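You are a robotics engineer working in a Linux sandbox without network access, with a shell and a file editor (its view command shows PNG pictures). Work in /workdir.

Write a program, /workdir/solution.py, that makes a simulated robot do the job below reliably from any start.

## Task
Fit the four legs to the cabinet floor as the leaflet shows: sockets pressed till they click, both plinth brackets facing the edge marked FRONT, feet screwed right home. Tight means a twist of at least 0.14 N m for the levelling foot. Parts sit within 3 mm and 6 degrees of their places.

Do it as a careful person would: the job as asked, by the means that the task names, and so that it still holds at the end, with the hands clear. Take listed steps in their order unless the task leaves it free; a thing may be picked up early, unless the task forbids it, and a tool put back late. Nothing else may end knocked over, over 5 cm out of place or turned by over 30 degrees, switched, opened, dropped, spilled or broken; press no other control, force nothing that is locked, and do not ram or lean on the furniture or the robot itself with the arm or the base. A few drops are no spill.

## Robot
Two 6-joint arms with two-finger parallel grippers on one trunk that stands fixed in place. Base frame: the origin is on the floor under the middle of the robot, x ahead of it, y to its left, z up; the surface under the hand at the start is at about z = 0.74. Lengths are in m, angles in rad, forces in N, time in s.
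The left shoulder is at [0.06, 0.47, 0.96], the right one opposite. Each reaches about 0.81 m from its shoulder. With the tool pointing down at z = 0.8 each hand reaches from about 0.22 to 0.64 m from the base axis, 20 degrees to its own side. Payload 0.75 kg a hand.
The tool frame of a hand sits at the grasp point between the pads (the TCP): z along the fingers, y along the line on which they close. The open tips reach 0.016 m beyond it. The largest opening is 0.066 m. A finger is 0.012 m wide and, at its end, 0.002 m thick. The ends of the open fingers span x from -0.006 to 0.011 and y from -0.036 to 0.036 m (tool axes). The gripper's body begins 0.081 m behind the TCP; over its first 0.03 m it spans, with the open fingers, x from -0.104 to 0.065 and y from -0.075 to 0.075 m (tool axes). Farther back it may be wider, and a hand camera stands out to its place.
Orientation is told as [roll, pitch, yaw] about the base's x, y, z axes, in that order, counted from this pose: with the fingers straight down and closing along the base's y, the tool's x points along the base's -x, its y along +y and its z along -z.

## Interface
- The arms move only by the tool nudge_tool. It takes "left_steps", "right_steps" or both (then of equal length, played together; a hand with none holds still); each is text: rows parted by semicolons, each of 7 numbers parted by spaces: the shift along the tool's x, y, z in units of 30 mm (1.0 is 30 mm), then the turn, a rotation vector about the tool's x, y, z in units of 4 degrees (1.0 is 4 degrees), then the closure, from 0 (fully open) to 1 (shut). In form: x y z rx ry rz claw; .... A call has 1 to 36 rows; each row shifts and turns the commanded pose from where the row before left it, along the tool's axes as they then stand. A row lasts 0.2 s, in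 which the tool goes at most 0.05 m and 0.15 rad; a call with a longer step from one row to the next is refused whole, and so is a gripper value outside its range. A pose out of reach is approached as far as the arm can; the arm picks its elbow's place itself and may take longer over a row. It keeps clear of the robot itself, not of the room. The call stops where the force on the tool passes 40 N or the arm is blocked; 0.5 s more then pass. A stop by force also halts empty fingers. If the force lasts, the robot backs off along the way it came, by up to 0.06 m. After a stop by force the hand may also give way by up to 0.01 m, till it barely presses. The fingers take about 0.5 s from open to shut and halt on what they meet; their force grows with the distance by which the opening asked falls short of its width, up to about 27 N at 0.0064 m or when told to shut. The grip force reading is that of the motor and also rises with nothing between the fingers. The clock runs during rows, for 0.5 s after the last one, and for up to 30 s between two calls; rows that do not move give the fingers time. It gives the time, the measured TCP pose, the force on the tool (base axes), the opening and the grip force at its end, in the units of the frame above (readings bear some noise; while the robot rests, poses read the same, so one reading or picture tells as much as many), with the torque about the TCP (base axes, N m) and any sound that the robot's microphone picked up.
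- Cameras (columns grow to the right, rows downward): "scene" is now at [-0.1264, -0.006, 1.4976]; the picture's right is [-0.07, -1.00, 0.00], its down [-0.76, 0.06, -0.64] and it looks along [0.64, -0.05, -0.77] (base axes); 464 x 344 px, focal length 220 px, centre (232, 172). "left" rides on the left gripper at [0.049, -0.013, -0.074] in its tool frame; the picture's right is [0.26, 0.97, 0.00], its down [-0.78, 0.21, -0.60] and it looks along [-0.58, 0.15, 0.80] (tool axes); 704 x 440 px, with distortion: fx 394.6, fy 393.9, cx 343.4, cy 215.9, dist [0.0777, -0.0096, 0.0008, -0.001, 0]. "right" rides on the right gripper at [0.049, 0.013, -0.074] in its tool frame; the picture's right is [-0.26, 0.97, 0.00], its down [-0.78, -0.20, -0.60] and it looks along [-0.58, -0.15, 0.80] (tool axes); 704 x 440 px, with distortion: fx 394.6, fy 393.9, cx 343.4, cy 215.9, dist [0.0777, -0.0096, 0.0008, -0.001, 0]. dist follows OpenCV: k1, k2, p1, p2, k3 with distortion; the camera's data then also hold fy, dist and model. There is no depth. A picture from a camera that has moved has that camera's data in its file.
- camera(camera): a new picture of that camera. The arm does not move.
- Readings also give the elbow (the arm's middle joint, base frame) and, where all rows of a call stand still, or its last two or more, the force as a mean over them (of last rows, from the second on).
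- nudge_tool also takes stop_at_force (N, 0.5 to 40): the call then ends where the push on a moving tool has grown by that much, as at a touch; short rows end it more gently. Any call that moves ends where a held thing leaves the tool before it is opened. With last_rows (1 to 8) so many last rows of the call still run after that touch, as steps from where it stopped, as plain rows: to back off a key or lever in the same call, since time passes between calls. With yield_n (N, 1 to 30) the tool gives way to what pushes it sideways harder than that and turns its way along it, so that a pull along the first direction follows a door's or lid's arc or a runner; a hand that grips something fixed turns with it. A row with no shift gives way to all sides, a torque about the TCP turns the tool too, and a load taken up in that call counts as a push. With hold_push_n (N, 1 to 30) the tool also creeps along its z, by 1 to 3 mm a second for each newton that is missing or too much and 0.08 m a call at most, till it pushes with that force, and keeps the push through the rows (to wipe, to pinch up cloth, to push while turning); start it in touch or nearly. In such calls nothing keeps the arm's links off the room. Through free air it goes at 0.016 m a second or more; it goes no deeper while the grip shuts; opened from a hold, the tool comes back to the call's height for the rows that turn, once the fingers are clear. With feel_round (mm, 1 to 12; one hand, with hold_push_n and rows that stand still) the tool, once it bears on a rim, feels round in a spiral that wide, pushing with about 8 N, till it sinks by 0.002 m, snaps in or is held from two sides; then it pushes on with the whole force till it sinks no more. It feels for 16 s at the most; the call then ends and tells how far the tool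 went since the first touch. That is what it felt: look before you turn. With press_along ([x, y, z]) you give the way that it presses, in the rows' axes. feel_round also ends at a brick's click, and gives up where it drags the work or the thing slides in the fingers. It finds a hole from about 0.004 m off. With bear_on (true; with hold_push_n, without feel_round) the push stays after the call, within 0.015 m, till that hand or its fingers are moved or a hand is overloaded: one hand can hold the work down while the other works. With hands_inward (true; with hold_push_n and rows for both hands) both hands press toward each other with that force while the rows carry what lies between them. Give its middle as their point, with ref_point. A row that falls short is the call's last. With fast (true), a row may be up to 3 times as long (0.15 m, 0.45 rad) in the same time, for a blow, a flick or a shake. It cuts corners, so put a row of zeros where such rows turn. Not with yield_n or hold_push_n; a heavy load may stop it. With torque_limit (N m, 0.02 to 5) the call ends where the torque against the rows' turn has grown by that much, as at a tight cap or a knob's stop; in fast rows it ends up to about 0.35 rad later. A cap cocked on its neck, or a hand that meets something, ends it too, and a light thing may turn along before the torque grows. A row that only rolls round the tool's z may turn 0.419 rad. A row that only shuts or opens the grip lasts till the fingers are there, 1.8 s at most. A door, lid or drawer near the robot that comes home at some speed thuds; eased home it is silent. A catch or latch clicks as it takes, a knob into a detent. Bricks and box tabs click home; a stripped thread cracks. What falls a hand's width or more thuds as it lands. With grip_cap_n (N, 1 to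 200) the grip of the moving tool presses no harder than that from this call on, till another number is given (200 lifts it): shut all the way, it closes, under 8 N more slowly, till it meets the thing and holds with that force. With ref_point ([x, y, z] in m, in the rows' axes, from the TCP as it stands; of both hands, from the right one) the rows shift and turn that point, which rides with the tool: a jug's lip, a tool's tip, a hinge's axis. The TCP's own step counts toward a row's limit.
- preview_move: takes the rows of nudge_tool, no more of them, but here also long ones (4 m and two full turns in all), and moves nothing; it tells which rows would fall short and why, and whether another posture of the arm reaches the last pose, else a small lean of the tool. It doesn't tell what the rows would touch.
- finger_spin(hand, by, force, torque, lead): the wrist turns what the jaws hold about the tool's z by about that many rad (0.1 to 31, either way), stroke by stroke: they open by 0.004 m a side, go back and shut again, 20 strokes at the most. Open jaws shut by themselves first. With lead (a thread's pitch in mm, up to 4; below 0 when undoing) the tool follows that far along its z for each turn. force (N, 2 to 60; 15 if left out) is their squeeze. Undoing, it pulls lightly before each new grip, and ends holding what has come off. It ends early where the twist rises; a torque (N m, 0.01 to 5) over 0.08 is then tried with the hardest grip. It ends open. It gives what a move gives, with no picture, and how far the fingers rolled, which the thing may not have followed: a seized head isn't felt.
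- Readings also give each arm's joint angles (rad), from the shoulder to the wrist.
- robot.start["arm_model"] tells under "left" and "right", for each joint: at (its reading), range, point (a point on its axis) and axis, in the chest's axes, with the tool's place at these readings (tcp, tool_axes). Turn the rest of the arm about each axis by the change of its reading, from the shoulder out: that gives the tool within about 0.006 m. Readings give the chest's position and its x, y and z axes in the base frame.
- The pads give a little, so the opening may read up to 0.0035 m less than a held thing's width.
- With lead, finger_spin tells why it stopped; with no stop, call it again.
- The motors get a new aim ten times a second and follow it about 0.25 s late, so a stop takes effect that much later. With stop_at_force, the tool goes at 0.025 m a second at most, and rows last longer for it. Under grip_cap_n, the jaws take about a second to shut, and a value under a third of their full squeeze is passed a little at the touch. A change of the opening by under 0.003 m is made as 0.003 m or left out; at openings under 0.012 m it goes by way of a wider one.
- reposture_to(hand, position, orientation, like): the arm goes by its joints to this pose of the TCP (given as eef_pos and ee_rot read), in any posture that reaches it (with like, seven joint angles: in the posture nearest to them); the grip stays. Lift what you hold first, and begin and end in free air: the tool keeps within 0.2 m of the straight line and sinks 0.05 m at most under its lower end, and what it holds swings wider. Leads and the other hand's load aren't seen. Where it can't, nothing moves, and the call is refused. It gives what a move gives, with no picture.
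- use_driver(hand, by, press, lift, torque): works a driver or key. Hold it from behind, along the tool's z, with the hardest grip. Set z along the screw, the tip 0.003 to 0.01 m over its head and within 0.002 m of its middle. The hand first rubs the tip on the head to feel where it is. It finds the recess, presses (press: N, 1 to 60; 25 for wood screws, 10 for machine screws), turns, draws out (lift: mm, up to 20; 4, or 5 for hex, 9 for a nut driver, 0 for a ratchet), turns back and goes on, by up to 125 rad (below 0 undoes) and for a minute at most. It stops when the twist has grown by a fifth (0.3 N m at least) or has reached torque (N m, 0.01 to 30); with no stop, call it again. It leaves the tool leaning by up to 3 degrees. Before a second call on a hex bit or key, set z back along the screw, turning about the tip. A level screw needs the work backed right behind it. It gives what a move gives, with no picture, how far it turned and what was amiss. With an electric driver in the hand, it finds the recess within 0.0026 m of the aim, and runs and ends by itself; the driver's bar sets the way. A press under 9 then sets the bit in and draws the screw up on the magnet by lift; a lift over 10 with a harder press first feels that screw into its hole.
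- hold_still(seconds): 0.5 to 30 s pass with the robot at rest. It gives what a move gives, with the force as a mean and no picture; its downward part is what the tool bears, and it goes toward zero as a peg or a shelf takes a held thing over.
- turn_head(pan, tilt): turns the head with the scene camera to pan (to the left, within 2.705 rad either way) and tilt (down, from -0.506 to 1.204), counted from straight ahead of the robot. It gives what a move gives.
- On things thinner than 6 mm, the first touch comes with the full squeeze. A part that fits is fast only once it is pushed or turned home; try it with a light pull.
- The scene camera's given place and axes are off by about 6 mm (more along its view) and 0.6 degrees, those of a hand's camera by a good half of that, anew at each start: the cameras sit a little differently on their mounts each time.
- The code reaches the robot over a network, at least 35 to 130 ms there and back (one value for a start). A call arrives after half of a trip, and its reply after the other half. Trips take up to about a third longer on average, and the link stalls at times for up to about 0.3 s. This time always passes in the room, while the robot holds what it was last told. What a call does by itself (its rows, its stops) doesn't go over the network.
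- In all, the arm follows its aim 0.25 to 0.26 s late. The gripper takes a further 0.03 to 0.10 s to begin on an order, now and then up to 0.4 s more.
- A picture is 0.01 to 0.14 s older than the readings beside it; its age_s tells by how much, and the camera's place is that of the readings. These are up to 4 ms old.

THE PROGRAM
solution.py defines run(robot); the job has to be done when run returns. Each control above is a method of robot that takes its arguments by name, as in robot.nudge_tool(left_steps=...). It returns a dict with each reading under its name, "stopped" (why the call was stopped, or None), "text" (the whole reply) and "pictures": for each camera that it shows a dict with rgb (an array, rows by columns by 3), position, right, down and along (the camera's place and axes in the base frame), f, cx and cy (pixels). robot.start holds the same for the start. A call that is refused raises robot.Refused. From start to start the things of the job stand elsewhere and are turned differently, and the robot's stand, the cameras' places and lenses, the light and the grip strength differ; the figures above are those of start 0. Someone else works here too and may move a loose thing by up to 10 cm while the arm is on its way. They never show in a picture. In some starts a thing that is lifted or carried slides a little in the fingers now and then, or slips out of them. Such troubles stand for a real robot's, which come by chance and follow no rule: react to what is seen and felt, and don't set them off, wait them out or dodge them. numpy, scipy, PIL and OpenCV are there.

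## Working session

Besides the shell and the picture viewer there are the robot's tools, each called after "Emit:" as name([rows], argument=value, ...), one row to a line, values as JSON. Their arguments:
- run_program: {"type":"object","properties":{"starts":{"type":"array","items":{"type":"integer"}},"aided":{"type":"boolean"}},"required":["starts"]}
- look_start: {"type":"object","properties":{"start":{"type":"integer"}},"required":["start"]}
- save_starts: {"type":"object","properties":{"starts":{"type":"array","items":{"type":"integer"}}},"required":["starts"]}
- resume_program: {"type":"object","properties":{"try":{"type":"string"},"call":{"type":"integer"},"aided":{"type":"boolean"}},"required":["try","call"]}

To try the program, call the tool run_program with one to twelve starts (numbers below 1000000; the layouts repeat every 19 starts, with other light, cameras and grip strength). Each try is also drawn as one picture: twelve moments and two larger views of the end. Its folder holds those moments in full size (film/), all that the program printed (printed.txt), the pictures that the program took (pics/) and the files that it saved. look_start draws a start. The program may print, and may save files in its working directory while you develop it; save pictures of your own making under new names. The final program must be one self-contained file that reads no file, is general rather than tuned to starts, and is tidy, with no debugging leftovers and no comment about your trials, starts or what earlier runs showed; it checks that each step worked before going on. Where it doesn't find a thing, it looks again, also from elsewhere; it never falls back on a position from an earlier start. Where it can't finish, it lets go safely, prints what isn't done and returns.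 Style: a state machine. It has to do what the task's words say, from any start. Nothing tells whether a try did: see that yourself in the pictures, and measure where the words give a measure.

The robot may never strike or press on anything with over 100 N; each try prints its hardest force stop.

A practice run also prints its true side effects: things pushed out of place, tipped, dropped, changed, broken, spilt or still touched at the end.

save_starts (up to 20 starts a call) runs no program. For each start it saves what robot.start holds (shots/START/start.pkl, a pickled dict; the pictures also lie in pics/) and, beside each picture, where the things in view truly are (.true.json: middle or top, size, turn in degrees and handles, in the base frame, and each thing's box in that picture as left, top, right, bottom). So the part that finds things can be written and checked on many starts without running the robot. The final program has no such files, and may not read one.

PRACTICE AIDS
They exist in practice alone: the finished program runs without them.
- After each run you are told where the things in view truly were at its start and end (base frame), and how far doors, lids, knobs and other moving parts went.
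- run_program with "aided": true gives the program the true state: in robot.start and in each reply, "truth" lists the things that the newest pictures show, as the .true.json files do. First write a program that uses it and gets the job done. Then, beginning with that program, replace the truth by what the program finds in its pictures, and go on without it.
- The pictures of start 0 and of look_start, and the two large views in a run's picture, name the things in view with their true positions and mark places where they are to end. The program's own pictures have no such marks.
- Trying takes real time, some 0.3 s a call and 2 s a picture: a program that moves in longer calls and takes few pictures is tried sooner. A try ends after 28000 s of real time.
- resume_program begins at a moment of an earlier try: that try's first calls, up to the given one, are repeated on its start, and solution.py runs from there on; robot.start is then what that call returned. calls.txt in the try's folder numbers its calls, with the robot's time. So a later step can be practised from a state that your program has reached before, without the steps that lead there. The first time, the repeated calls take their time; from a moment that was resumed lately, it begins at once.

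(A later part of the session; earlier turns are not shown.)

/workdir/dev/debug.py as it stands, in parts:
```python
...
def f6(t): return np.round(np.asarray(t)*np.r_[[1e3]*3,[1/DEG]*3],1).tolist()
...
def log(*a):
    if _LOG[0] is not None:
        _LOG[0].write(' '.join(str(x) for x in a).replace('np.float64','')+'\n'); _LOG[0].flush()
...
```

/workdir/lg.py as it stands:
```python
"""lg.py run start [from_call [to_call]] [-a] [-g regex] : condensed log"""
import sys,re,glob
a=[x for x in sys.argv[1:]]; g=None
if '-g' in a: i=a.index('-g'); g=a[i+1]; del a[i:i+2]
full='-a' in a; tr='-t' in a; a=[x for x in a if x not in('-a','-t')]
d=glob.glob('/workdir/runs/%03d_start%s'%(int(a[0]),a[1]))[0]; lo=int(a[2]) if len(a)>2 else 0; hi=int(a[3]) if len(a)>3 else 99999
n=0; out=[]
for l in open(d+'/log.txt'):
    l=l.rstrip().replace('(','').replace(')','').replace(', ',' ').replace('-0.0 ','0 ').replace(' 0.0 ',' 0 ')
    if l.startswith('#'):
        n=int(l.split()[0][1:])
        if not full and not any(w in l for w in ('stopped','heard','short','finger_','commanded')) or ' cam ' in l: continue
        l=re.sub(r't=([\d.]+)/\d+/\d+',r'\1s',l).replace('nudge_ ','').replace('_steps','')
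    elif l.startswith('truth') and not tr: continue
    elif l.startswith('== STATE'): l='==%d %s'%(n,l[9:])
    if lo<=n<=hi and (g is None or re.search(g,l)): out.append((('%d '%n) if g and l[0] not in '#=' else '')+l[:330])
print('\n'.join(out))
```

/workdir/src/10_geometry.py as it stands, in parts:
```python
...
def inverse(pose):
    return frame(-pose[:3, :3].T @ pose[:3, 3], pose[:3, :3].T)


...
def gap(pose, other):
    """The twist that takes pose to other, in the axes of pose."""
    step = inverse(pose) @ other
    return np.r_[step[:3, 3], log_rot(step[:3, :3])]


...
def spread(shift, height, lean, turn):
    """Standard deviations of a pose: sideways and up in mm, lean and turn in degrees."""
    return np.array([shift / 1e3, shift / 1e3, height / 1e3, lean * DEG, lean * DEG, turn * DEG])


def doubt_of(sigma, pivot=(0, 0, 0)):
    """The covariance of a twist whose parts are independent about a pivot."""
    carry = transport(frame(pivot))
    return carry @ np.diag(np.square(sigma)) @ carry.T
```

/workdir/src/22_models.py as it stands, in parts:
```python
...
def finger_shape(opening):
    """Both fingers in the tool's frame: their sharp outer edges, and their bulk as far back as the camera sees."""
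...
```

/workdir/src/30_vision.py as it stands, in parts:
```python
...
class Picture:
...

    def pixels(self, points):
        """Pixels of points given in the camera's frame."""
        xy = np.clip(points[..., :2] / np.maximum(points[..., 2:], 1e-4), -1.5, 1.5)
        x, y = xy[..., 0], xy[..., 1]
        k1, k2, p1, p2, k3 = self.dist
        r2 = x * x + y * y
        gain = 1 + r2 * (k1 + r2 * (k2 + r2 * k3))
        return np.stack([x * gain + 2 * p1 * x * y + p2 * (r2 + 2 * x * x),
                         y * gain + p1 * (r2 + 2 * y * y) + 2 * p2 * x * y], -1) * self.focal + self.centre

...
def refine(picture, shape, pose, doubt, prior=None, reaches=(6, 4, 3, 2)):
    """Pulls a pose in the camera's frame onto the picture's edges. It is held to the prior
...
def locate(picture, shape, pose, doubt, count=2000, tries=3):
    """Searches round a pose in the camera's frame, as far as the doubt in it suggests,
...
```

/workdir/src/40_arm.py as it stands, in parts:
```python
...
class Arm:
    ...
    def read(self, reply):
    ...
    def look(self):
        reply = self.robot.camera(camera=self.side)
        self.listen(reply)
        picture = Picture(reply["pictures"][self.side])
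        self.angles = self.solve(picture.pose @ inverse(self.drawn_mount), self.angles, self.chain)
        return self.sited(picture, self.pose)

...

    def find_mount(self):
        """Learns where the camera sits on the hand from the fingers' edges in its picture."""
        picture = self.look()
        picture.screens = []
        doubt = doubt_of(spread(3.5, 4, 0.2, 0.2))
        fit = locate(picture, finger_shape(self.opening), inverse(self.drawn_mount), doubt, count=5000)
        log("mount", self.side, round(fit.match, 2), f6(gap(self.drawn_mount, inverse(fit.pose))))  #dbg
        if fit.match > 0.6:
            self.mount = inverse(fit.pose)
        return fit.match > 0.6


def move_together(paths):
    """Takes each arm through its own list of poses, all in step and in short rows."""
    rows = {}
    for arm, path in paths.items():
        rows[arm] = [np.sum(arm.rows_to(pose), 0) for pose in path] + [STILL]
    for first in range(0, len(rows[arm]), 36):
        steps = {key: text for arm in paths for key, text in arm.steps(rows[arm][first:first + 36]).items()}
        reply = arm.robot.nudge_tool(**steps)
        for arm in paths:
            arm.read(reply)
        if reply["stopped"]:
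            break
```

View /workdir/tmp/m.png

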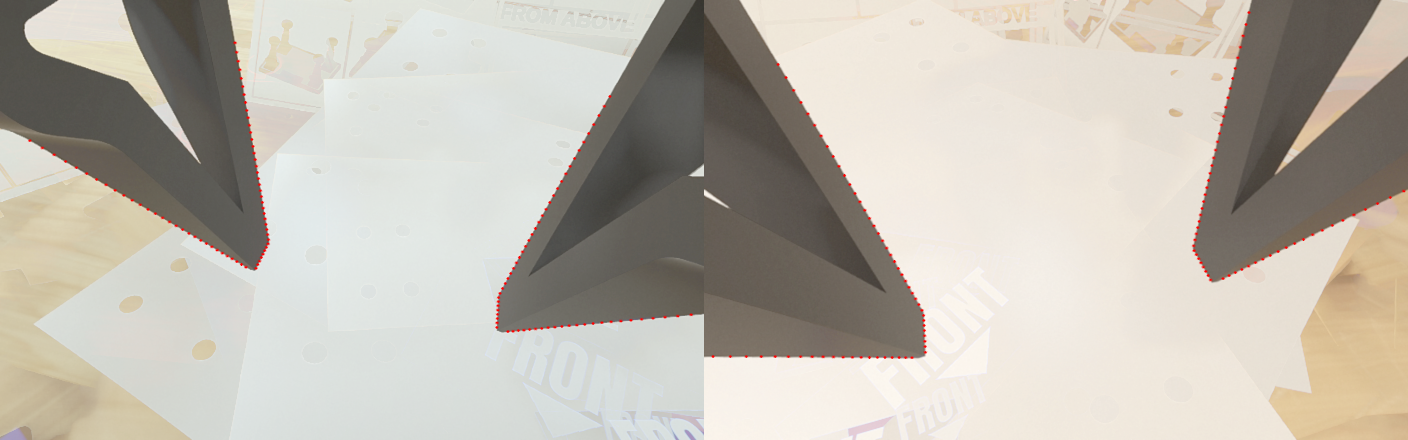

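```bash
cd /workdir && python3 - <<'EOF'
import re
p='src/40_arm.py'; s=open(p).read()
a=s.index('    def find_mount(self):'); b=s.index('def move_together')
s=s[:a]+'''    def find_mount(self):
        """Learns where the camera sits on the hand from the fingers' edges. In the brightest
        of all its pictures so far, nothing else is dark."""
        self.lens.rgb = np.maximum(self.lens.rgb, self.look().rgb)
        drawn, fingers, doubt = inverse(self.drawn_mount), finger_shape(self.opening), doubt_of(spread(3.5, 7, 0.2, 0.2))
        outlines = self.lens.showing(np.maximum(self.lens.rgb, 0.5 * np.percentile(self.lens.rgb, 80)))
        fit = locate(outlines, fingers, drawn, doubt, count=12000)
        fit = refine(self.lens.showing(self.lens.rgb), fingers, fit.pose, doubt, drawn, reaches=(3, 2))
        log("mount", self.side, round(fit.match, 2), f6(gap(self.drawn_mount, inverse(fit.pose))))  #dbg
        if fit.match > 0.85:
            self.mount = inverse(fit.pose)
        return fit.match > 0.85


'''+s[b:]
open(p,'w').write(s)
p='src/30_vision.py'; s=open(p).read()
s=s.replace('''    def pixels(self, points):
        """Pixels of points''','''    def showing(self, rgb):
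        """A picture of the same camera with other contents."""
        other = copy.copy(self)
        other.rgb, other.screens, other.channels = rgb, [], {}
        return other

    def pixels(self, points):
        """Pixels of points''')
open(p,'w').write(s)
EOF
python3 lg.py 37 28 360 446 | grep -v "rack yaw" | cut -c1-150; ls runs/037_start28 | grep -E "^v(3[6-9]|4[0-4])" | tr '\n' ' '
```

```text
==361 inspect tube left 1 1
sight left 1.0 67 [0.1 0.4 -0.1 0 0 -0.1]
side tube 0.91 195 [0.0 -2.3 -2.6 1.1 0.3 -0.0]
==363 choose tube left 1 1
chosen bracket left 14.0 [0.7216 0.2776 0.7408 25.9 0.0] tilt 36
==363 pick bracket left 1 1
confirm bracket 0.78 126 [-0.2 0.4 0.2 0.1 0.4 1.7]
line_up 0 [-1.1 -0.4 -3. ] 0.42
line_up 1 [-0.5  0.8 -0.6] 0.53
close_on [0.7 0.7 0.2 -0.2 0.5 0.1]
SETBACK the fingers did not get hold of a bracket
==371 search bracket left 1 1
stock bracket False 0.88 158 [0.7386 0.2866 0.7409 37.0 0.0]
stock bracket False 0.85 111 [0.7447 0.3695 0.7409 -30.6 0.0]
==373 choose bracket left 1 1
chosen bracket left 12.9 [0.7447 0.3695 0.7409 -30.6 0.0] tilt 36
==373 pick bracket left 1 1
confirm bracket 0.8 129 [0.0 -0.5 0.5 0.2 -0.1 0.8]
line_up 0 [ 1.6 -0.1  0.8] 0.29
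line_up 1 [ 0.2 -0.2 -0.8] 0.39
close_on [0.2 -0.1 0.8 0 0.4 -0.0]
held bracket 0.71 101 [1.2 0.2 -0.3 -0.6 0.5 -0.7] 0.0407
==381 carry bracket left 1 1
place 8.0 None [-0.065 0 0.0 -15.0 0.0]
lookout 5.4 0 0.041
held bracket 0.69 95 [-0.2 0.1 -0.1 0.3 0.5 0.1] 0.0407
held bracket 0.69 95 [-0.2 0.1 -0.1 0.3 0.5 0.1] 0.0407
sight left 0.99 84 [-0.2 0.6 0.2 0 0 0.1]
==384 set_down bracket left None
line_up 0 [ 2.2  1.7 -1.1] 0.38
line_up 1 [ 0.3  1.3 -0.9] 0.49
line_up 2 [-0.3 -2.3  1.6] 0.62
down [0.3 -2.1 0.1 -0.1 -0.5 -0.2] [-0.4  3.8  3.8]
==390 choose bracket left None
chosen bracket left 0.4 [0.346 0.0072 0.759 -15.5 0.0] tilt 0
==390 pick bracket left None
confirm bracket 0.81 151 [-0.8 -0.4 -0.8 0.1 -0.6 0.4]
line_up 0 [-0.1  0.5 -0.3] 0.13
line_up 1 [ 0.3 -0.2  0.3] 0.16
close_on [-0.3 -0.1 -0.3 0.2 0 0.0]
held bracket 0.69 126 [0.5 0.2 -0.9 0.5 -1.3 -0.4] 0.0396
held bracket 0.69 126 [0.5 0.2 -0.9 0.5 -1.3 -0.4] 0.0396
==398 carry bracket left None
place 0.2 -1 1 [-0.085 0.135 0.04 0 0.0]
lookout 5.1 0 0.089
held bracket 0.71 108 [-0.5 0.1 0.2 0 1.1 -0.4] 0.0396
sight left 0.99 143 [0.5 -0.2 0.3 0 -0.1 -0.1]
==401 insert bracket left -1 1
line_up 0 [1.4 0.  1.5] 0.27
line_up 1 [ 1.5 -1.3  1.7] 0.36
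line_up 2 [ 0.3 -1.2  0.6] 0.38
line_up 3 [-0.5 -0.7  0.2] 0.2
height [-1.9 3.1 -7.7 -1.0 0.9 -0.1] [ 0.5 -1.6 -1.3] 2
height [-1.8 2.2 -15.0 -0.8 0.9 0.1] [ 1.5 -2.1 -0.3] 2
height [2.0 -0.6 -0.6 0.2 -0.2 0.1] [ 1.7 -1.9  4.3] 2
==413 inspect bracket left -1 1
sight left 0.99 91 [-0.2 0 0.3 0.1 0 0.0]
side bracket 0.71 83 [1.5 1.1 -1.0 -0.2 0 0.6]
==415 choose bracket left -1 1
chosen bracket left 18.9 [0.7386 0.2866 0.7409 37.0 0.0] tilt 43
==415 pick bracket left -1 1
confirm bracket 0.79 127 [-0.6 0.9 0.6 0 0.4 0.1]
line_up 0 [ 0.7 -3.6  3.8] 0.46
line_up 1 [ 2.5 -5.5  8. ] 1.09
line_up 2 [ 3.2 -5.8  7.7] 1.63
line_up 3 [ 2.5 -4.9  8. ] 0.88
line_up 4 [ 2.7 -4.8  8.1] 0.88
close_on [-7.1 -4.9 -4.4 0.5 -0.8 0.0]
SETBACK the fingers did not get hold of a bracket
==425 search bracket left -1 1
stock bracket False 0.88 159 [0.7415 0.2995 0.741 34.7 0.0]
==427 choose bracket left -1 1
chosen bracket left 17.9 [0.7415 0.2995 0.741 34.7 0.0] tilt 43
==427 pick bracket left -1 1
confirm bracket 0.75 123 [-0.1 0.9 0 0.2 0.5 1.0]
line_up 0 [-0.2  1.9 -1. ] 0.66
line_up 1 [3.5 2.2 4.6] 0.86
line_up 2 [ 0.2  1.4 -0.6] 0.21
close_on [0.2 1.4 0.7 0.1 0.2 -0.1]
SETBACK the fingers did not get hold of a bracket
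==436 search bracket left -1 1
stock bracket False 0.87 159 [0.7214 0.2996 0.741 0.2 0.0]
==438 choose bracket left -1 1
chosen bracket left 12.2 [0.7214 0.2996 0.741 0.2 0.0] tilt 36
==438 pick bracket left -1 1
confirm bracket 0.86 135 [0.7 0.5 0 0.0 0.2 -0.1]
line_up 0 [ 1.5 -1.6  0.6] 0.37
line_up 1 [ 1.  -1.5  1.1] 0.43
close_on [-1.4 -1.5 -0.3 0.1 0 0.4]
held bracket 0.84 94 [1.0 0.2 0.4 0.2 -1.2 -0.7] 0.0396
==446 carry bracket left -1 1
place 7.8 None [-0.1 -0.035 0 0.0 0.0]
lookout 5.6 0 0.04
v363_floor.jpg v363_side.jpg v365_bracket.jpg v373_stock.jpg v375_bracket.jpg v381_held.jpg v383_floor.jpg v383_held.jpg v392_bracket.jpg v398_held.jpg v400_floor.jpg v400_held.jpg v415_floor.jpg v415_side.jpg v417_bracket.jpg v427_stock.jpg v429_bracket.jpg v438_stock.jpg v440_bracket.jpg v446_held.jpg v448_floor.jpg v448_held.jpg 
```

```bash
cd /workdir && python3 lg.py 37 34 396 430 | grep -v "rack yaw" | cut -c1-150; ls runs/037_start34 | grep -E "^v(39|4[0-2])" | tr '\n' ' '; cat mont.py
```

```text
==396 inspect bracket left -1 1
sight left 1.0 94 [-0.3 0 0.0 -0.1 0 0.1]
side bracket 0.77 88 [0.5 0.7 -0.5 -0.1 0.1 -0.2]
==398 choose bracket left -1 1
chosen bracket left 14.7 [0.6662 0.2368 0.7403 59.8 0.0] tilt 36
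==398 pick bracket left -1 1
confirm bracket 0.62 99 [-0.3 -0.4 -0.7 0.2 0.1 -0.7]
line_up 0 [ 1.1 -0.8  3.4] 0.4
line_up 1 [ 2.4 -0.6  4.3] 0.76
line_up 2 [ 0.9 -1.3 -0. ] 0.59
close_on [-0.2 -1.5 0.2 0.4 0.1 -0.4]
SETBACK the fingers did not get hold of a bracket
==407 search bracket left -1 1
stock bracket False 0.92 173 [0.668 0.2416 0.7402 55.1 0.0]
==409 choose bracket left -1 1
chosen bracket left 12.8 [0.668 0.2416 0.7402 55.1 0.0] tilt 29
==409 pick bracket left -1 1
confirm bracket 0.66 108 [0.5 0.7 -0.8 0.1 0.3 -0.5]
line_up 0 [ 0.3 -0.2  2.7] 0.09
line_up 1 [ 2.4 -0.7  6.1] 0.48
line_up 2 [ 3.4 -1.7  5.6] 1.01
line_up 3 [ 3.6 -1.8  5.1] 1.07
line_up 4 [ 3.4 -1.6  5.1] 0.91
close_on [-4.6 -2.6 -3.2 0.6 -0.6 -0.4]
SETBACK the fingers did not get hold of a bracket
==419 search bracket left -1 1
stock bracket False 0.92 173 [0.6704 0.2443 0.7402 53.0 0.0]
==421 choose bracket left -1 1
chosen bracket left 12.3 [0.6704 0.2443 0.7402 53.0 0.0] tilt 29
==421 pick bracket left -1 1
confirm bracket 0.69 118 [0.4 0.6 -0.7 0.2 0.5 -0.3]
line_up 0 [0.5 1.4 0.6] 0.23
line_up 1 [ 1.  -0.3  0.4] 0.22
close_on [-0.9 -0.6 0 0 0 -0.2]
held bracket 0.58 79 [-2.2 1.7 -0.7 0 0.2 -4.2] 0.0395
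held bracket 0.66 75 [-2.4 1.6 0.2 -0.6 -0.7 -4.4] 0.0395
==429 carry bracket left -1 1
place 6.4 None [-0.1 -0.035 0 0.0 0.0]
lookout 5.4 0 0.086
v398_floor.jpg v398_side.jpg v400_bracket.jpg v409_stock.jpg v411_bracket.jpg v421_stock.jpg v423_bracket.jpg v429_held.jpg import sys,cv2,numpy as np
# usage: mont.py out cols scale flip files...
out,cols,sc,flip=sys.argv[1],int(sys.argv[2]),float(sys.argv[3]),int(sys.argv[4])
ims=[]
for f in sys.argv[5:]:
    im=cv2.imread(f)
    if flip: im=im[::-1,::-1]
    im=cv2.resize(im,None,fx=sc,fy=sc,interpolation=cv2.INTER_CUBIC if sc>1 else cv2.INTER_AREA)
    cv2.putText(im,f.split('/')[-1][:-4],(4,14),0,0.5,(0,255,255),1)
    ims.append(im)
H=max(i.shape[0] for i in ims);W=max(i.shape[1] for i in ims)
ims=[np.pad(i,((0,H-i.shape[0]),(0,W-i.shape[1]),(0,0))) for i in ims]
while len(ims)%cols: ims.append(ims[0]*0)
cv2.imwrite(out,np.vstack([np.hstack(ims[i:i+cols]) for i in range(0,len(ims),cols)]))
```

```bash
cd /workdir && A=runs/037_start28; B=runs/037_start34; python3 mont.py tmp/m.png 3 0.7 0 $A/v365_bracket.jpg $A/v417_bracket.jpg $A/v429_bracket.jpg $B/v400_bracket.jpg $B/v411_bracket.jpg $B/v429_held.jpg
```

```text
(no output)
```

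View /workdir/tmp/m.png

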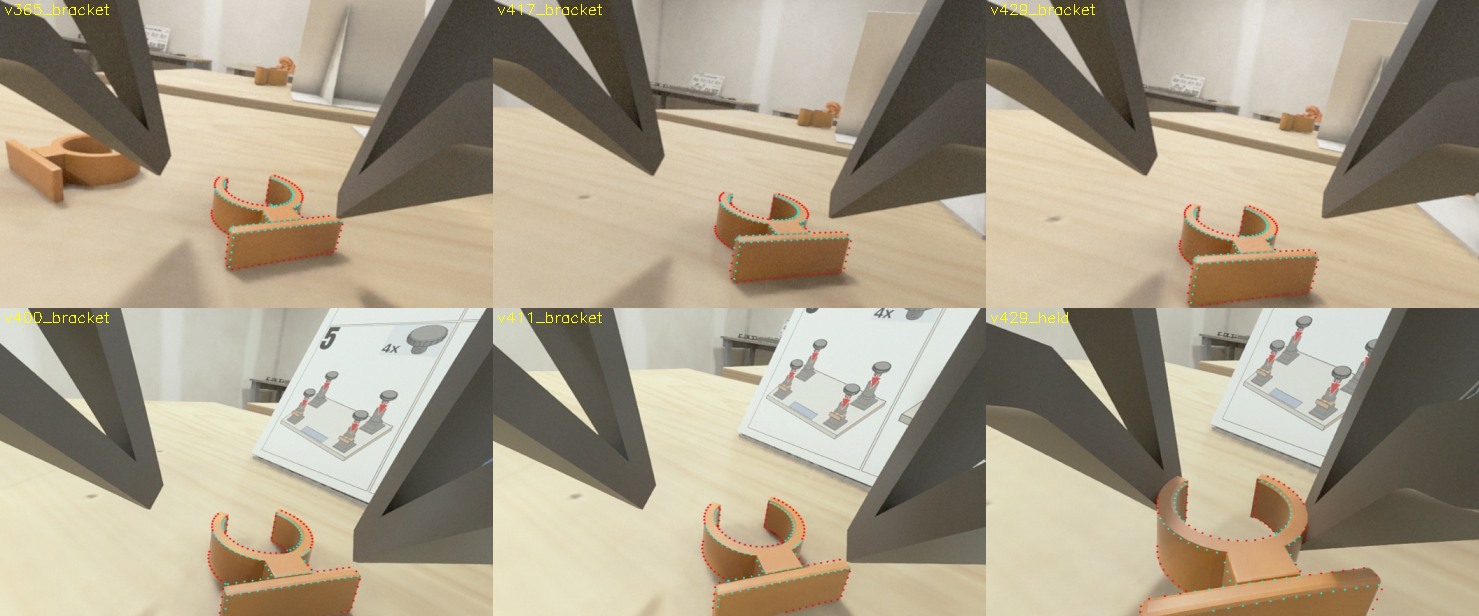

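```bash
cd /workdir && python3 lg.py 37 26 -g 'SETBACK|==.*(pick|insert) tube' | cut -c1-100; python3 lg.py 37 29 -g 'SETBACK|==.*(pick|insert|search)' | cut -c1-100
```

```text
==242 pick tube right 1 -1
==253 insert tube right -1 -1
==270 pick tube right -1 -1
==281 insert tube right 1 -1
==295 pick tube right 1 -1
==312 pick tube left None
==324 insert tube left -1 1
==339 pick tube right -1 1
==359 pick tube left None
==372 insert tube left 1 1
386 SETBACK a tube did not enter its seat
==390 insert tube left 1 1
402 SETBACK a tube did not enter its seat
==406 insert tube left 1 1
418 SETBACK a tube did not enter its seat
==422 insert tube left 1 1
434 SETBACK a tube did not enter its seat
==438 insert tube left 1 1
666 SETBACK a foot is not right home
==42 pick socket left None
==54 insert socket left -1 1
==68 pick socket left -1 1
==86 pick socket right None
==99 insert socket right -1 -1
==136 pick socket left -1 -1
==149 insert socket left 1 1
==163 pick socket left 1 1
==182 pick socket right None
192 SETBACK a socket slipped out
==193 search socket right 1 -1
==196 pick socket right 1 -1
==208 insert socket right 1 -1
==227 pick tube right 1 -1
==239 insert tube right -1 -1
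==253 pick tube right -1 -1
==265 insert tube right 1 -1
==281 pick tube right 1 -1
==300 pick tube left None
==312 insert tube left -1 1
==326 pick tube right -1 1
==344 pick tube left None
356 SETBACK a tube slipped out
==357 search tube left 1 1
==361 pick tube left 1 1
==373 insert tube left 1 1
385 SETBACK a tube did not enter its seat
==398 pick tube left None
==410 insert tube left 1 1
422 SETBACK a tube did not enter its seat
==434 pick tube left None
==446 insert tube left 1 1
461 SETBACK a tube did not enter its seat
==465 insert tube left 1 1
478 SETBACK a tube did not enter its seat
==491 pick tube left None
==503 insert tube left 1 1
515 SETBACK a tube did not enter its seat
==527 pick tube left None
537 SETBACK a tube slipped out
==538 search tube left 1 1
```

```bash
cd /workdir && python3 lg.py 37 26 339 452 | grep -v -E "rack yaw|line_up" | cut -c1-130
```

```text
sight left 0.99 112 [0 -0.3 0 -0.1 0 -0.0]
side tube 0.83 187 [0.1 -2.3 -2.6 1.0 0.4 -0.0]
==339 choose tube left -1 1
chosen tube right 6.6 [0.6509 -0.3135 0.7623 7.9 0.0] tilt 15
==339 pick tube right -1 1
confirm tube 0.71 177 [-4.2 2.2 3.2 0.4 -0.3 2.2]
close_on [-0.4 -0.8 0.5 0.1 -0.2 0.3]
held tube 0.57 164 [-1.9 0 5.9 0.4 0 0.5] 0.0309
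held tube 0.58 164 [-2.0 0 5.9 0.4 0.1 0.3] 0.0309
==349 carry tube right -1 1
place 5.3 None [-0.1 0 0.023 60.0 0.0]
lookout 5.7 -30 0.04
held tube 0.6 161 [0.0 -0.1 -0.2 -0.1 0.3 -0.1] 0.0309
held tube 0.6 161 [0.0 -0.1 -0.2 -0.1 0.3 -0.1] 0.0309
sight right 1.0 106 [0.5 0.7 -0.3 0.1 0.1 0.2]
==352 set_down tube right None
down [1.1 0.5 0.1 0.1 -0.3 -0.0] [-2.5 -2.1  5.4]
==359 choose tube right None
chosen tube left 0.8 [0.3237 0.003 0.7802 59.3 0.0] tilt 8
==359 pick tube left None
confirm tube 0.84 202 [-0.4 -1.3 -1.1 0.2 -0.1 -1.8]
close_on [-0.8 0.3 -0.8 -0.2 -0.2 0.1]
held tube 0.79 192 [-0.4 0.3 -0.1 0.3 1.0 -0.2] 0.0309
==369 carry tube left None
place 0.6 1 1 [0.085 0.135 0.03 90.0 0.0]
lookout 8.7 -60 0.057
held tube 0.69 171 [0.1 0 0.0 0 -0.1 -0.1] 0.0307
held tube 0.69 171 [0.1 0 0.0 0 -0.1 -0.2] 0.0307
sight left 1.0 102 [-0.1 0.5 0.6 -0.1 0 -0.0]
==372 insert tube left 1 1
height [0.6 0.3 -1.5 -0.1 0.3 0.1] [ 1.  -1.2  2.3] 2
height [1.4 0 -1.5 -0.1 -0.1 -0.1] [ 3.5 -2.7  2. ] 2
height [-0.1 0.8 -1.7 -0.3 0.2 -0.1] [ 2.5 -1.6  4.2] 2
height [1.2 -0.4 -2.2 -0.4 -0.2 -3.4] [ 4.  -2.2  2.9] 2
height [0.6 -1.1 -2.0 0.5 -0.1 3.6] [ 6.1 -3.7  4.6] 2
height [0.5 -1.2 -2.1 -0.8 -0.3 -6.8] [ 5.5 -4.5  5. ] 2
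height [1.0 -1.8 -2.4 0.7 -0.4 6.9] [ 5.  -4.9  3.9] 2
SETBACK a tube did not enter its seat
==387 carry tube left 1 1
lookout 8.8 -60 0.057
held tube 0.63 155 [3.6 5.3 0.8 8.5 -5.8 0.1] 0.0309
held tube 0.63 155 [3.6 5.3 0.8 8.5 -5.8 0.1] 0.0309
sight left 1.0 93 [0.1 -0.3 0.3 -0.1 0.1 0.0]
==390 insert tube left 1 1
height [0.1 -0.3 -2.3 0.1 0.1 0.3] [ 3.2 -2.4  4.1] 2
height [-0.6 0.2 -2.2 0.2 0.1 0.0] [ 4.  -2.7  2.9] 2
height [-0.8 0.2 -2.4 0.1 0.3 0.1] [ 2.8 -1.5  6.4] 2
height [-0.2 -0.2 -2.8 -1.0 0.2 -3.0] [ 4.7 -1.   6.7] 2
height [-0.4 -0.3 -1.8 1.0 0.1 3.6] [ 1.8 -2.3  4.6] 2
height [0.2 -0.5 -3.5 -2.3 0.2 -6.9] [ 4.9 -2.9  3.4] 2
height [0.5 -1.6 -1.7 2.2 -0.2 6.8] [ 3.7 -3.4  5.3] 2
SETBACK a tube did not enter its seat
==403 carry tube left 1 1
lookout 10.4 -90 0.057
held tube 0.62 160 [-0.6 -1.4 0.2 -2.2 0.9 0.0] 0.0309
held tube 0.61 160 [-0.6 -1.4 0.2 -2.2 0.9 -0.0] 0.0309
sight left 1.0 111 [0.1 0.2 0.3 0.1 0.1 -0.1]
==406 insert tube left 1 1
height [0.6 -0.7 -2.4 -0.1 0.2 -0.1] [ 2.7 -1.5  3.7] 2
height [0.2 -0.5 -2.3 -0.2 -0.1 -0.3] [ 4.1 -2.7  1.3] 2
height [-0.6 -0.2 -2.4 -0.1 0.4 -0.2] [1.7 0.1 6.2] 2
height [-0.3 -0.3 -2.9 -1.1 0.2 -3.6] [2.5 0.  6.2] 2
height [0.8 -0.7 -2.2 0.8 -0.1 3.4] [ 2.7 -1.3  5.4] 2
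height [0.9 -0.8 -3.9 -2.1 0.1 -7.0] [ 5.4 -3.2  3.3] 2
height [1.0 -2.0 -1.7 1.9 -0.1 7.0] [ 4.5 -4.3  5.1] 2
SETBACK a tube did not enter its seat
==419 carry tube left 1 1
lookout 9.2 -60 0.057
held tube 0.64 165 [-0.3 -0.7 0.1 -1.2 0.5 -0.3] 0.0309
held tube 0.64 165 [-0.3 -0.7 0.1 -1.2 0.5 -0.3] 0.0309
sight left 1.0 79 [0.8 0.7 0.2 0.2 -0.1 0.1]
==422 insert tube left 1 1
height [0.4 0.4 -2.4 0 0 -0.2] [ 2.3 -2.1  3.8] 2
height [-0.1 0.5 -2.5 0 0.1 -0.2] [ 3.2 -2.3  3.6] 2
height [-0.8 0.6 -2.7 0 0.4 -0.2] [ 4.6 -3.   4.2] 2
height [-0.9 0.7 -3.4 -0.9 0.2 -3.6] [2.8 0.1 7.2] 2
height [0.3 0.2 -2.7 0.9 0.1 3.2] [ 4.  -2.6  6.7] 2
height [0.3 0.2 -4.5 -1.8 0.2 -7.1] [ 5.  -4.6  4.8] 2
height [1.0 -0.1 -2.3 1.7 0 6.5] [ 2.1 -2.1  7.6] 2
SETBACK a tube did not enter its seat
==435 carry tube left 1 1
lookout 8.9 -60 0.057
held tube 0.61 161 [0 0.3 0.1 0.6 0 -0.2] 0.0307
held tube 0.61 161 [0 0.3 0.1 0.6 0 -0.3] 0.0307
sight left 0.99 80 [-0.3 0.1 0.3 0 0 0.0]
==438 insert tube left 1 1
height [0.8 -0.6 -3.0 -0.2 0.2 -0.1] [ 3.5 -2.4  1.7] 2
height [0.3 -0.5 -3.0 -0.2 0.3 -0.2] [ 2.4 -3.2  2.6] 2
height [-0.1 0.1 -3.1 -0.1 0.3 -0.2] [ 2.5 -2.   4.2] 2
height [-1.3 0.5 -3.9 -0.8 0.6 -3.5] [ 3.1 -2.6  6.1] 2
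height [-1.0 0.4 -2.7 0.8 0.3 3.3] [ 2.4 -1.8  6.3] 2
height [-1.2 0.9 -12.2 -1.5 1.1 -7.4] [ 6.5 -5.3  0.3] 2
height [1.5 -0.2 -1.4 0.1 0 -0.6] [ 4.9 -3.1 13.9] 2
```

```bash
cd /workdir && python3 lg.py 37 29 344 545 | grep -v -E "rack yaw|line_up|sight|lookout|close_on" | cut -c1-120 | awk '/^height/{n++; if(n%7!=1 && n%7!=0) next} !/^height/{n=0} {print}'
```

```text
==344 choose tube right None
chosen tube left 0.8 [0.3238 0.0395 0.7815 60.1 0.0] tilt 8
==344 pick tube left None
confirm tube 0.92 226 [-0.2 0 -1.1 0.1 -0.1 -0.0]
held tube 0.82 189 [0.8 0.5 -0.3 -0.2 -0.5 -0.0] 0.03
==355 carry tube left None
place 0.6 1 1 [0.085 0.135 0.03 90.0 0.0]
#356 546.8s left=11 [0.45 0.1614 0.8786] [0.7 1.0 0.1] 0 stopped in row 8 left hand: the held thing left the tool; the c
==356 recover tube left 1 1
SETBACK a tube slipped out
==357 search tube left 1 1
stock tube False 0.86 184 [0.3996 0.1099 0.7815 -5.3 0.0]
==361 choose tube left 1 1
chosen tube left 0.8 [0.3996 0.1099 0.7815 -5.3 0.0] tilt 8
==361 pick tube left 1 1
confirm tube 0.88 210 [0.8 0.1 -0.5 0 0 -7.4]
held tube 0.8 195 [-0.3 0.4 -0.5 0 0 0.9] 0.0309
==370 carry tube left 1 1
place 0.6 1 1 [0.085 0.135 0.03 0 0.0]
held tube 0.68 174 [0.1 0.1 0 0.1 -0.1 0.1] 0.0309
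held tube 0.68 174 [0.1 0.1 0 0.1 -0.1 0.2] 0.0309
==373 insert tube left 1 1
height [-0.4 0.6 -1.4 0.1 0.2 -0.1] [ 1.9 -1.3  5.1] 2
height [1.6 -1.3 -2.6 0.6 -0.3 6.6] [ 7.2 -3.9  5.5] 2
SETBACK a tube did not enter its seat
==386 carry tube left 1 1
held tube 0.45 109 [-5.7 5.8 2.3 7.7 7.3 0.2] 0.0309
held tube 0.57 148 [-6.3 6.6 1.6 10.8 10.3 -0.0] 0.0309
place 6.1 None [-0.1 0 0.023 -15.0 0.0]
held tube 0.67 159 [0.1 -0.2 -0.1 -0.1 0 -0.0] 0.0309
held tube 0.67 159 [0.1 -0.2 -0.1 -0.1 0 -0.0] 0.0309
==391 set_down tube left None
down [1.3 -1.8 0 -0.4 -0.3 -0.0] [-1.2  2.6  5.2]
==398 choose tube left None
chosen tube left 0.8 [0.3231 -0.0013 0.7813 -15.2 0.0] tilt 8
==398 pick tube left None
confirm tube 0.87 208 [-2.0 0 -0.8 0.1 0.2 -4.6]
held tube 0.78 186 [-0.2 0.3 -0.2 0 0 -0.0] 0.0306
==407 carry tube left None
place 0.6 1 1 [0.085 0.135 0.03 0 0.0]
held tube 0.71 174 [0.1 0.1 -0.1 0.1 -0.1 0.2] 0.0303
==410 insert tube left 1 1
height [0.5 1.0 -1.4 -0.1 0.2 0.1] [ 3.  -2.5  4.1] 2
height [2.0 -2.1 -3.3 0.6 -0.6 6.7] [ 6.1 -4.7  4.9] 2
SETBACK a tube did not enter its seat
==423 carry tube left 1 1
held tube 0.48 104 [-5.1 5.0 1.8 7.5 7.4 -0.0] 0.03
held tube 0.65 144 [-7.4 7.7 2.3 12.4 12.1 -0.0] 0.03
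place 6.4 None [-0.1 0 0.023 -15.0 0.0]
held tube 0.7 160 [0.3 -0.3 0.1 -1.1 -1.1 0.0] 0.03
==428 set_down tube left None
down [1.7 -2.0 -0.4 -0.3 -0.3 -0.1] [-0.4  0.5  4.1]
==434 choose tube left None
chosen tube left 0.8 [0.323 -0.0017 0.7812 -15.2 0.0] tilt 8
==434 pick tube left None
confirm tube 0.88 207 [-1.0 -0.9 -1.1 0.1 0.1 6.5]
held tube 0.76 173 [0.5 0.5 -0.3 0.7 -0.9 0.5] 0.0309
==443 carry tube left None
place 0.6 1 1 [0.085 0.135 0.03 0 0.0]
held tube 0.67 169 [0.1 0.1 0 0.1 -0.1 0.2] 0.0309
held tube 0.67 170 [0.1 0.1 0 0.1 -0.1 0.3] 0.0309
==446 insert tube left 1 1
height [-0.1 -0.2 -0.3 0 0.1 -0.1] [ 3.4 -2.7  3. ] 2
height [0.3 -0.9 -1.2 0.8 0.1 6.8] [ 6.3 -3.4  3. ] 2
SETBACK a tube did not enter its seat
==462 carry tube left 1 1
held tube 0.63 162 [-2.6 1.6 -0.7 3.8 5.6 -0.0] 0.0303
held tube 0.63 162 [-2.6 1.6 -0.7 3.8 5.7 -0.0] 0.0303
==465 insert tube left 1 1
height [-0.9 1.1 -1.6 0 0.2 0.1] [ 0.8 -1.5  5.7] 2
height [1.3 0.4 -2.3 1.5 -0.2 6.5] [ 5.3 -3.4  3.3] 2
SETBACK a tube did not enter its seat
==479 carry tube left 1 1
held tube 0.59 138 [-2.8 2.5 -0.5 6.6 7.0 -0.1] 0.0303
held tube 0.61 141 [-3.9 4.2 0.3 7.7 7.2 0.1] 0.0303
place 6.4 None [-0.1 0 0.023 -15.0 0.0]
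held tube 0.7 146 [0.1 -0.3 -0.1 -0.1 0 -0.0] 0.0303
==484 set_down tube left None
down [-0.9 -2.4 -0.3 -0.1 0 -0.3] [-0.1  1.9  5.5]
==491 choose tube left None
chosen tube left 0.8 [0.3203 -0.0013 0.7812 -15.4 0.0] tilt 8
==491 pick tube left None
confirm tube 0.86 203 [0.4 -1.7 -1.0 0.1 0.2 3.6]
held tube 0.77 176 [-0.2 0.6 -0.2 0.2 -0.3 -0.1] 0.0306
==500 carry tube left None
place 0.6 1 1 [0.085 0.135 0.03 0 0.0]
held tube 0.67 172 [0.8 -0.6 -0.2 -1.0 -1.0 -0.3] 0.0303
held tube 0.67 172 [0.8 -0.6 -0.2 -1.0 -1.0 -0.3] 0.0303
==503 insert tube left 1 1
height [1.2 -0.1 2.6 0 -0.3 -0.0] [ 2.1 -2.2  8.2] 2
height [2.4 -1.4 0.6 0.7 -0.5 7.0] [ 7.8 -3.5  6. ] 2
SETBACK a tube did not enter its seat
==516 carry tube left 1 1
held tube 0.43 105 [-5.1 4.1 -2.1 5.8 6.9 -0.1] 0.0303
held tube 0.63 159 [-7.3 6.5 -1.8 9.7 10.8 -0.1] 0.0303
place 5.9 None [-0.1 0.035 0.023 -15.0 0.0]
held tube 0.59 151 [0.1 0 0 -0.1 -0.1 0.0] 0.0303
held tube 0.59 151 [0.0 0 0 0 -0.1 0.0] 0.0303
==521 set_down tube left None
down [1.7 -0.6 -0.3 -0.2 -0.5 -0.1] [-0.9  1.4  6.4]
==527 choose tube left None
chosen tube left 0.8 [0.3239 0.0345 0.7812 -15.2 0.0] tilt 8
==527 pick tube left None
confirm tube 0.88 204 [-0.5 -1.4 -0.9 0.1 0.1 -0.8]
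held tube 0.79 186 [0.2 0.8 -0.2 0.7 -0.8 0.0] 0.0303
==536 carry tube left None
place 0.6 1 1 [0.085 0.135 0.03 0 0.0]
#537 863.2s left=11 [0.3879 0.0934 0.8788] [-1.5 1.2 -0.4] 0 heard: thud thud stopped in row 5 left hand: the held thing
==537 recover tube left 1 1
SETBACK a tube slipped out
==538 search tube left 1 1
```

```bash
cd /workdir && A=runs/037_start29; B=runs/037_start26; ls $A | grep -E "^v(3[4-9]|4[0-4]).*(tube|held|stock)" | tr '\n' ' '; ls $B | grep -E "^v(3[4-7]).*(tube|held|stock)" | tr '\n' ' '; python3 mont.py tmp/m.png 3 0.75 0 $A/v363_tube.jpg $A/v370_held.jpg $A/v372_held.jpg $A/v400_tube.jpg $B/v341_tube.jpg $B/v361_tube.jpg
```

```text
v347_tube.jpg v355_held.jpg v359_stock.jpg v361_stock.jpg v363_tube.jpg v370_held.jpg v372_held.jpg v388_held.jpg v390_held.jpg v400_tube.jpg v407_held.jpg v409_held.jpg v425_held.jpg v427_held.jpg v436_tube.jpg v443_held.jpg v445_held.jpg v342_tube.jpg v349_held.jpg v351_held.jpg v362_tube.jpg v369_held.jpg v371_held.jpg [ WARN:0@0.027] global loadsave.cpp:275 findDecoder imread_('runs/037_start26/v341_tube.jpg'): can't open/read file: check file path/integrity
Traceback (most recent call last):
  File "/workdir/mont.py", line 8, in <module>
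    im=cv2.resize(im,None,fx=sc,fy=sc,interpolation=cv2.INTER_CUBIC if sc>1 else cv2.INTER_AREA)
cv2.error: OpenCV(4.12.0) /io/opencv/modules/imgproc/src/resize.cpp:4208: error: (-215:Assertion failed) !ssize.empty() in function 'resize'
```

View /workdir/tmp/m.png

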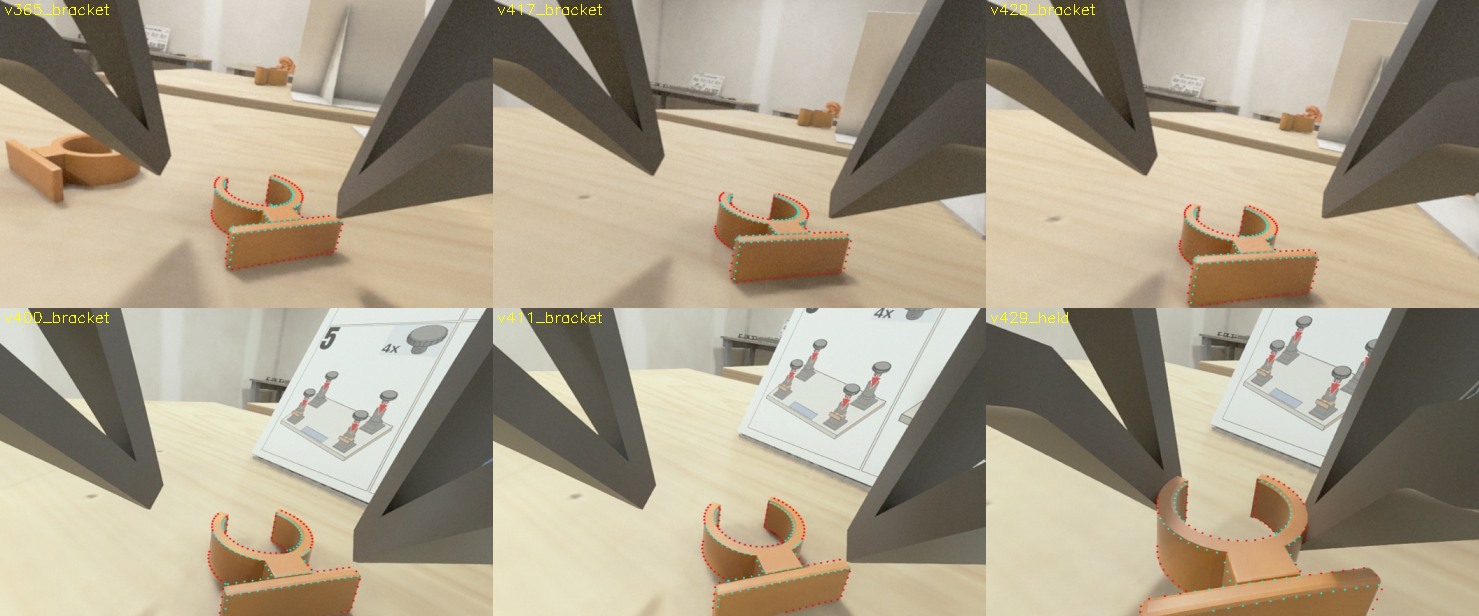

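```bash
cd /workdir && A=runs/037_start29; B=runs/037_start26; python3 mont.py tmp/m.png 3 0.75 0 $A/v359_stock.jpg $A/v363_tube.jpg $A/v370_held.jpg $A/v400_tube.jpg $B/v342_tube.jpg $B/v362_tube.jpg $B/v349_held.jpg $B/v351_held.jpg $A/v347_tube.jpg
```

```text
(no output)
```

View /workdir/tmp/m.png

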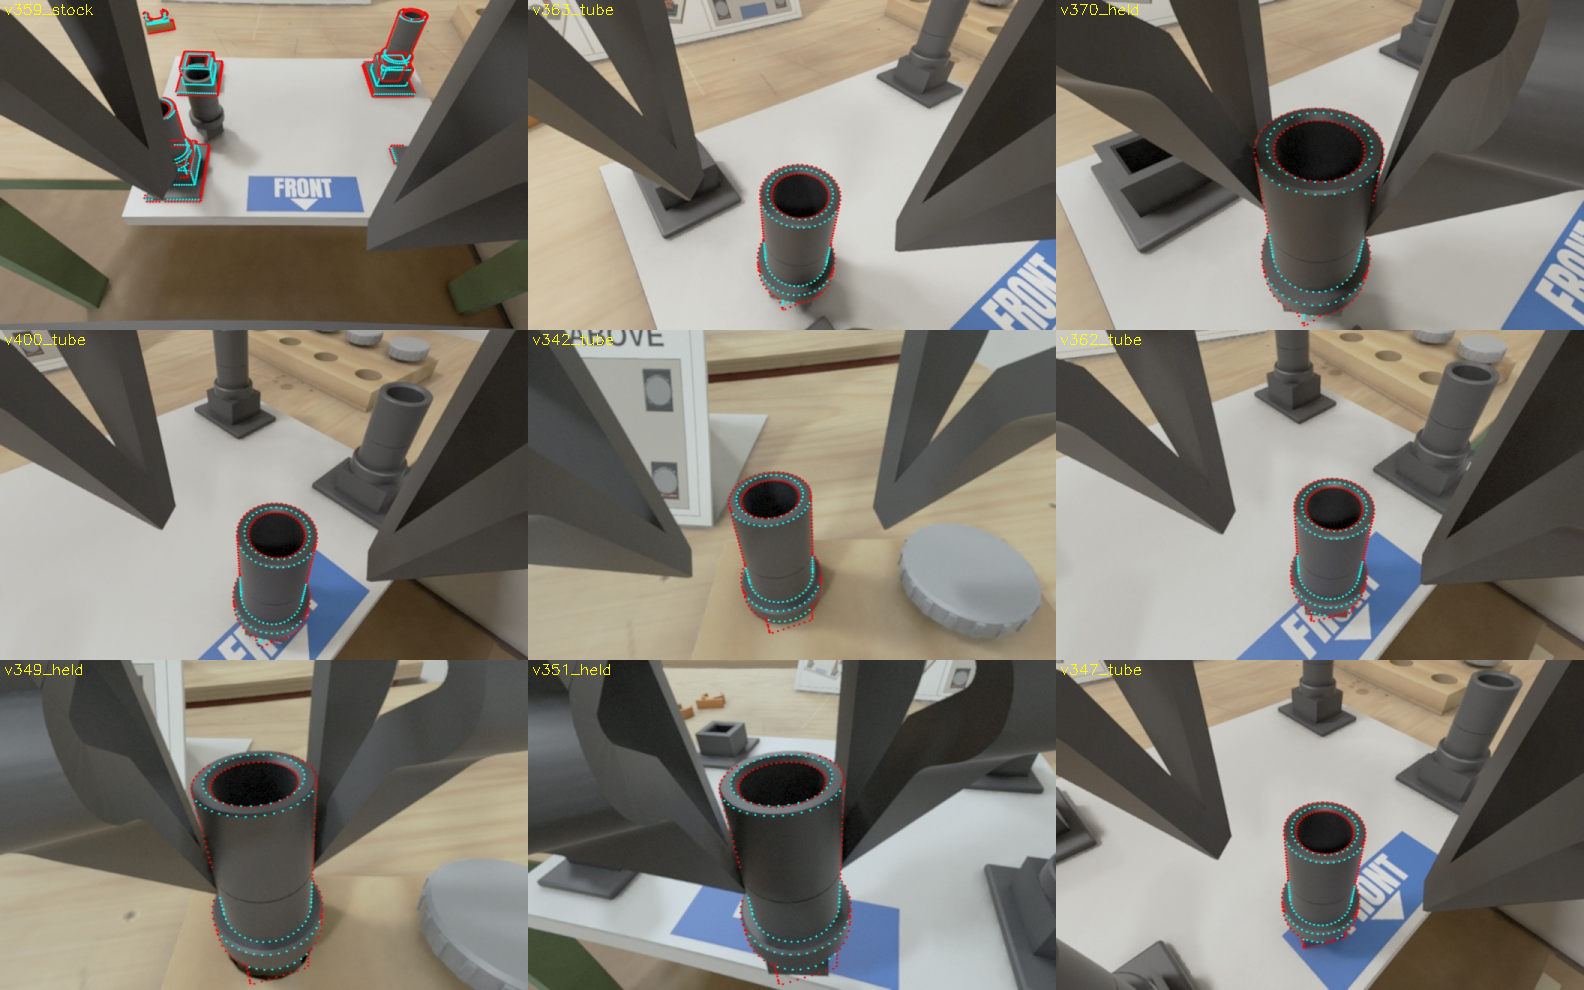

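```bash
cd /workdir && python3 lg.py 37 26 240 345 -g 'rack yaw|confirm' | cut -c1-100; for s in 25 28 29 30 31 32 33 34 35 36; do echo $s $(python3 lg.py 37 $s -g 'rack yaw' | awk '{printf "%s/%s ", $4,$5}'); done
```

```text
244 confirm tube 0.94 181 [0.6 0.6 -2.7 -0.1 0.1 -0.0]
244 confirm foot 0.85 79 [2.1 -1.0 0.6 -0.2 -0.3 0.0]
244 confirm foot 0.76 110 [-0.1 -0.4 2.3 0.1 -0.5 0.0]
244 confirm foot 0.64 33 [4.6 1.4 0 0 0.0 0.0]
244 confirm tube 0.77 158 [0.8 0.1 -2.2 -0.3 0.4 -0.0]
244 rack yaw -9.1 4
272 confirm tube 0.87 168 [-0.1 0.3 -2.7 -0.3 0.3 0.0]
272 confirm foot 0.81 78 [-0.1 0.1 1.1 -0.6 -0.1 -0.0]
272 confirm foot 0 0 [0.0 0 0 0 0 0.0]
272 confirm foot 0.73 60 [1.8 -0.3 1.3 -0.4 -0.2 0.0]
272 confirm foot 0 0 [0.0 0 0 0 0 -0.0]
272 rack yaw -9.0 2
297 confirm tube 0.79 187 [-3.7 1.4 3.9 -0.1 0.4 -2.2]
315 confirm tube 0.93 208 [-1.1 -1.6 -0.9 0 0.1 -10.1]
342 confirm tube 0.71 177 [-4.2 2.2 3.2 0.4 -0.3 2.2]
25 -21.6/6 -21.9/14 -21.6/24 -21.6/6 -22.2/8 -21.5/2 -21.5/6 -21.6/6 -21.6/2
28 3.2/12 3.2/12 3.2/12 3.1/24 3.1/24 3.1/24 2.8/6 3.3/6 3.2/2 3.1/12 3.1/12 3.1/12 3.1/6 3.2/6 3.1/2
29 -4.3/6 -3.9/12 -4.1/24 -4.1/24 -4.5/8 -4.4/8 -4.5/2 -4.6/12 -4.6/12 -4.6/12 -4.6/12 -4.6/12 -4.6/12 -4.6/12 -4.6/12 -4.6/12 -4.6/12 -4.6/12 -4.6/12 -4.6/12 -4.6/12 -4.6/12 -4.6/12 -4.6/12 -4.6/12 -4.6/12 -4.6/12 -4.6/12 -4.6/12 -4.6/12 -4.6/12 -4.6/12 -4.6/12 -4.6/12 -4.6/12 -4.6/12 -4.6/12 -4.6/12 -4.6/12 -4.6/12 -4.6/12 -4.6/12
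30 -2.6/6 -2.2/14 -2.5/24 -2.5/24 -3.1/8 -2.6/12 -2.6/12 -2.6/12 -2.6/6 -2.6/6 -2.6/2
31 -3.8/6 -3.3/14 -3.3/24 -3.7/6 -3.4/8 -3.8/4 -3.1/6 -3.1/6 -3.3/2
32 1.4/6 1.8/12 1.8/12 1.7/24 1.7/24 1.4/8 1.7/8 1.7/2 1.5/6 1.5/6 1.5/2
33 -4.2/6 -3.9/12 -3.9/24 -4.6/8 -4.0/8 -4.1/2 -4.2/6 -4.3/6 -4.3/2
34 11.8/6 11.8/12 11.8/12 11.8/24 11.8/24 11.7/8 11.8/8 11.5/4 11.7/12 11.7/12 11.7/6 11.6/6 11.6/2
35 6.3/2 6.2/14 6.2/18 6.2/24 6.2/24 6.2/8 6.4/6 6.2/4 6.2/6 6.2/6 6.2/2
36 -9.6/6 -9.4/12 -9.3/24 -9.6/6 -9.2/8 -9.2/2 -9.3/6 -9.3/6 -9.3/2
```

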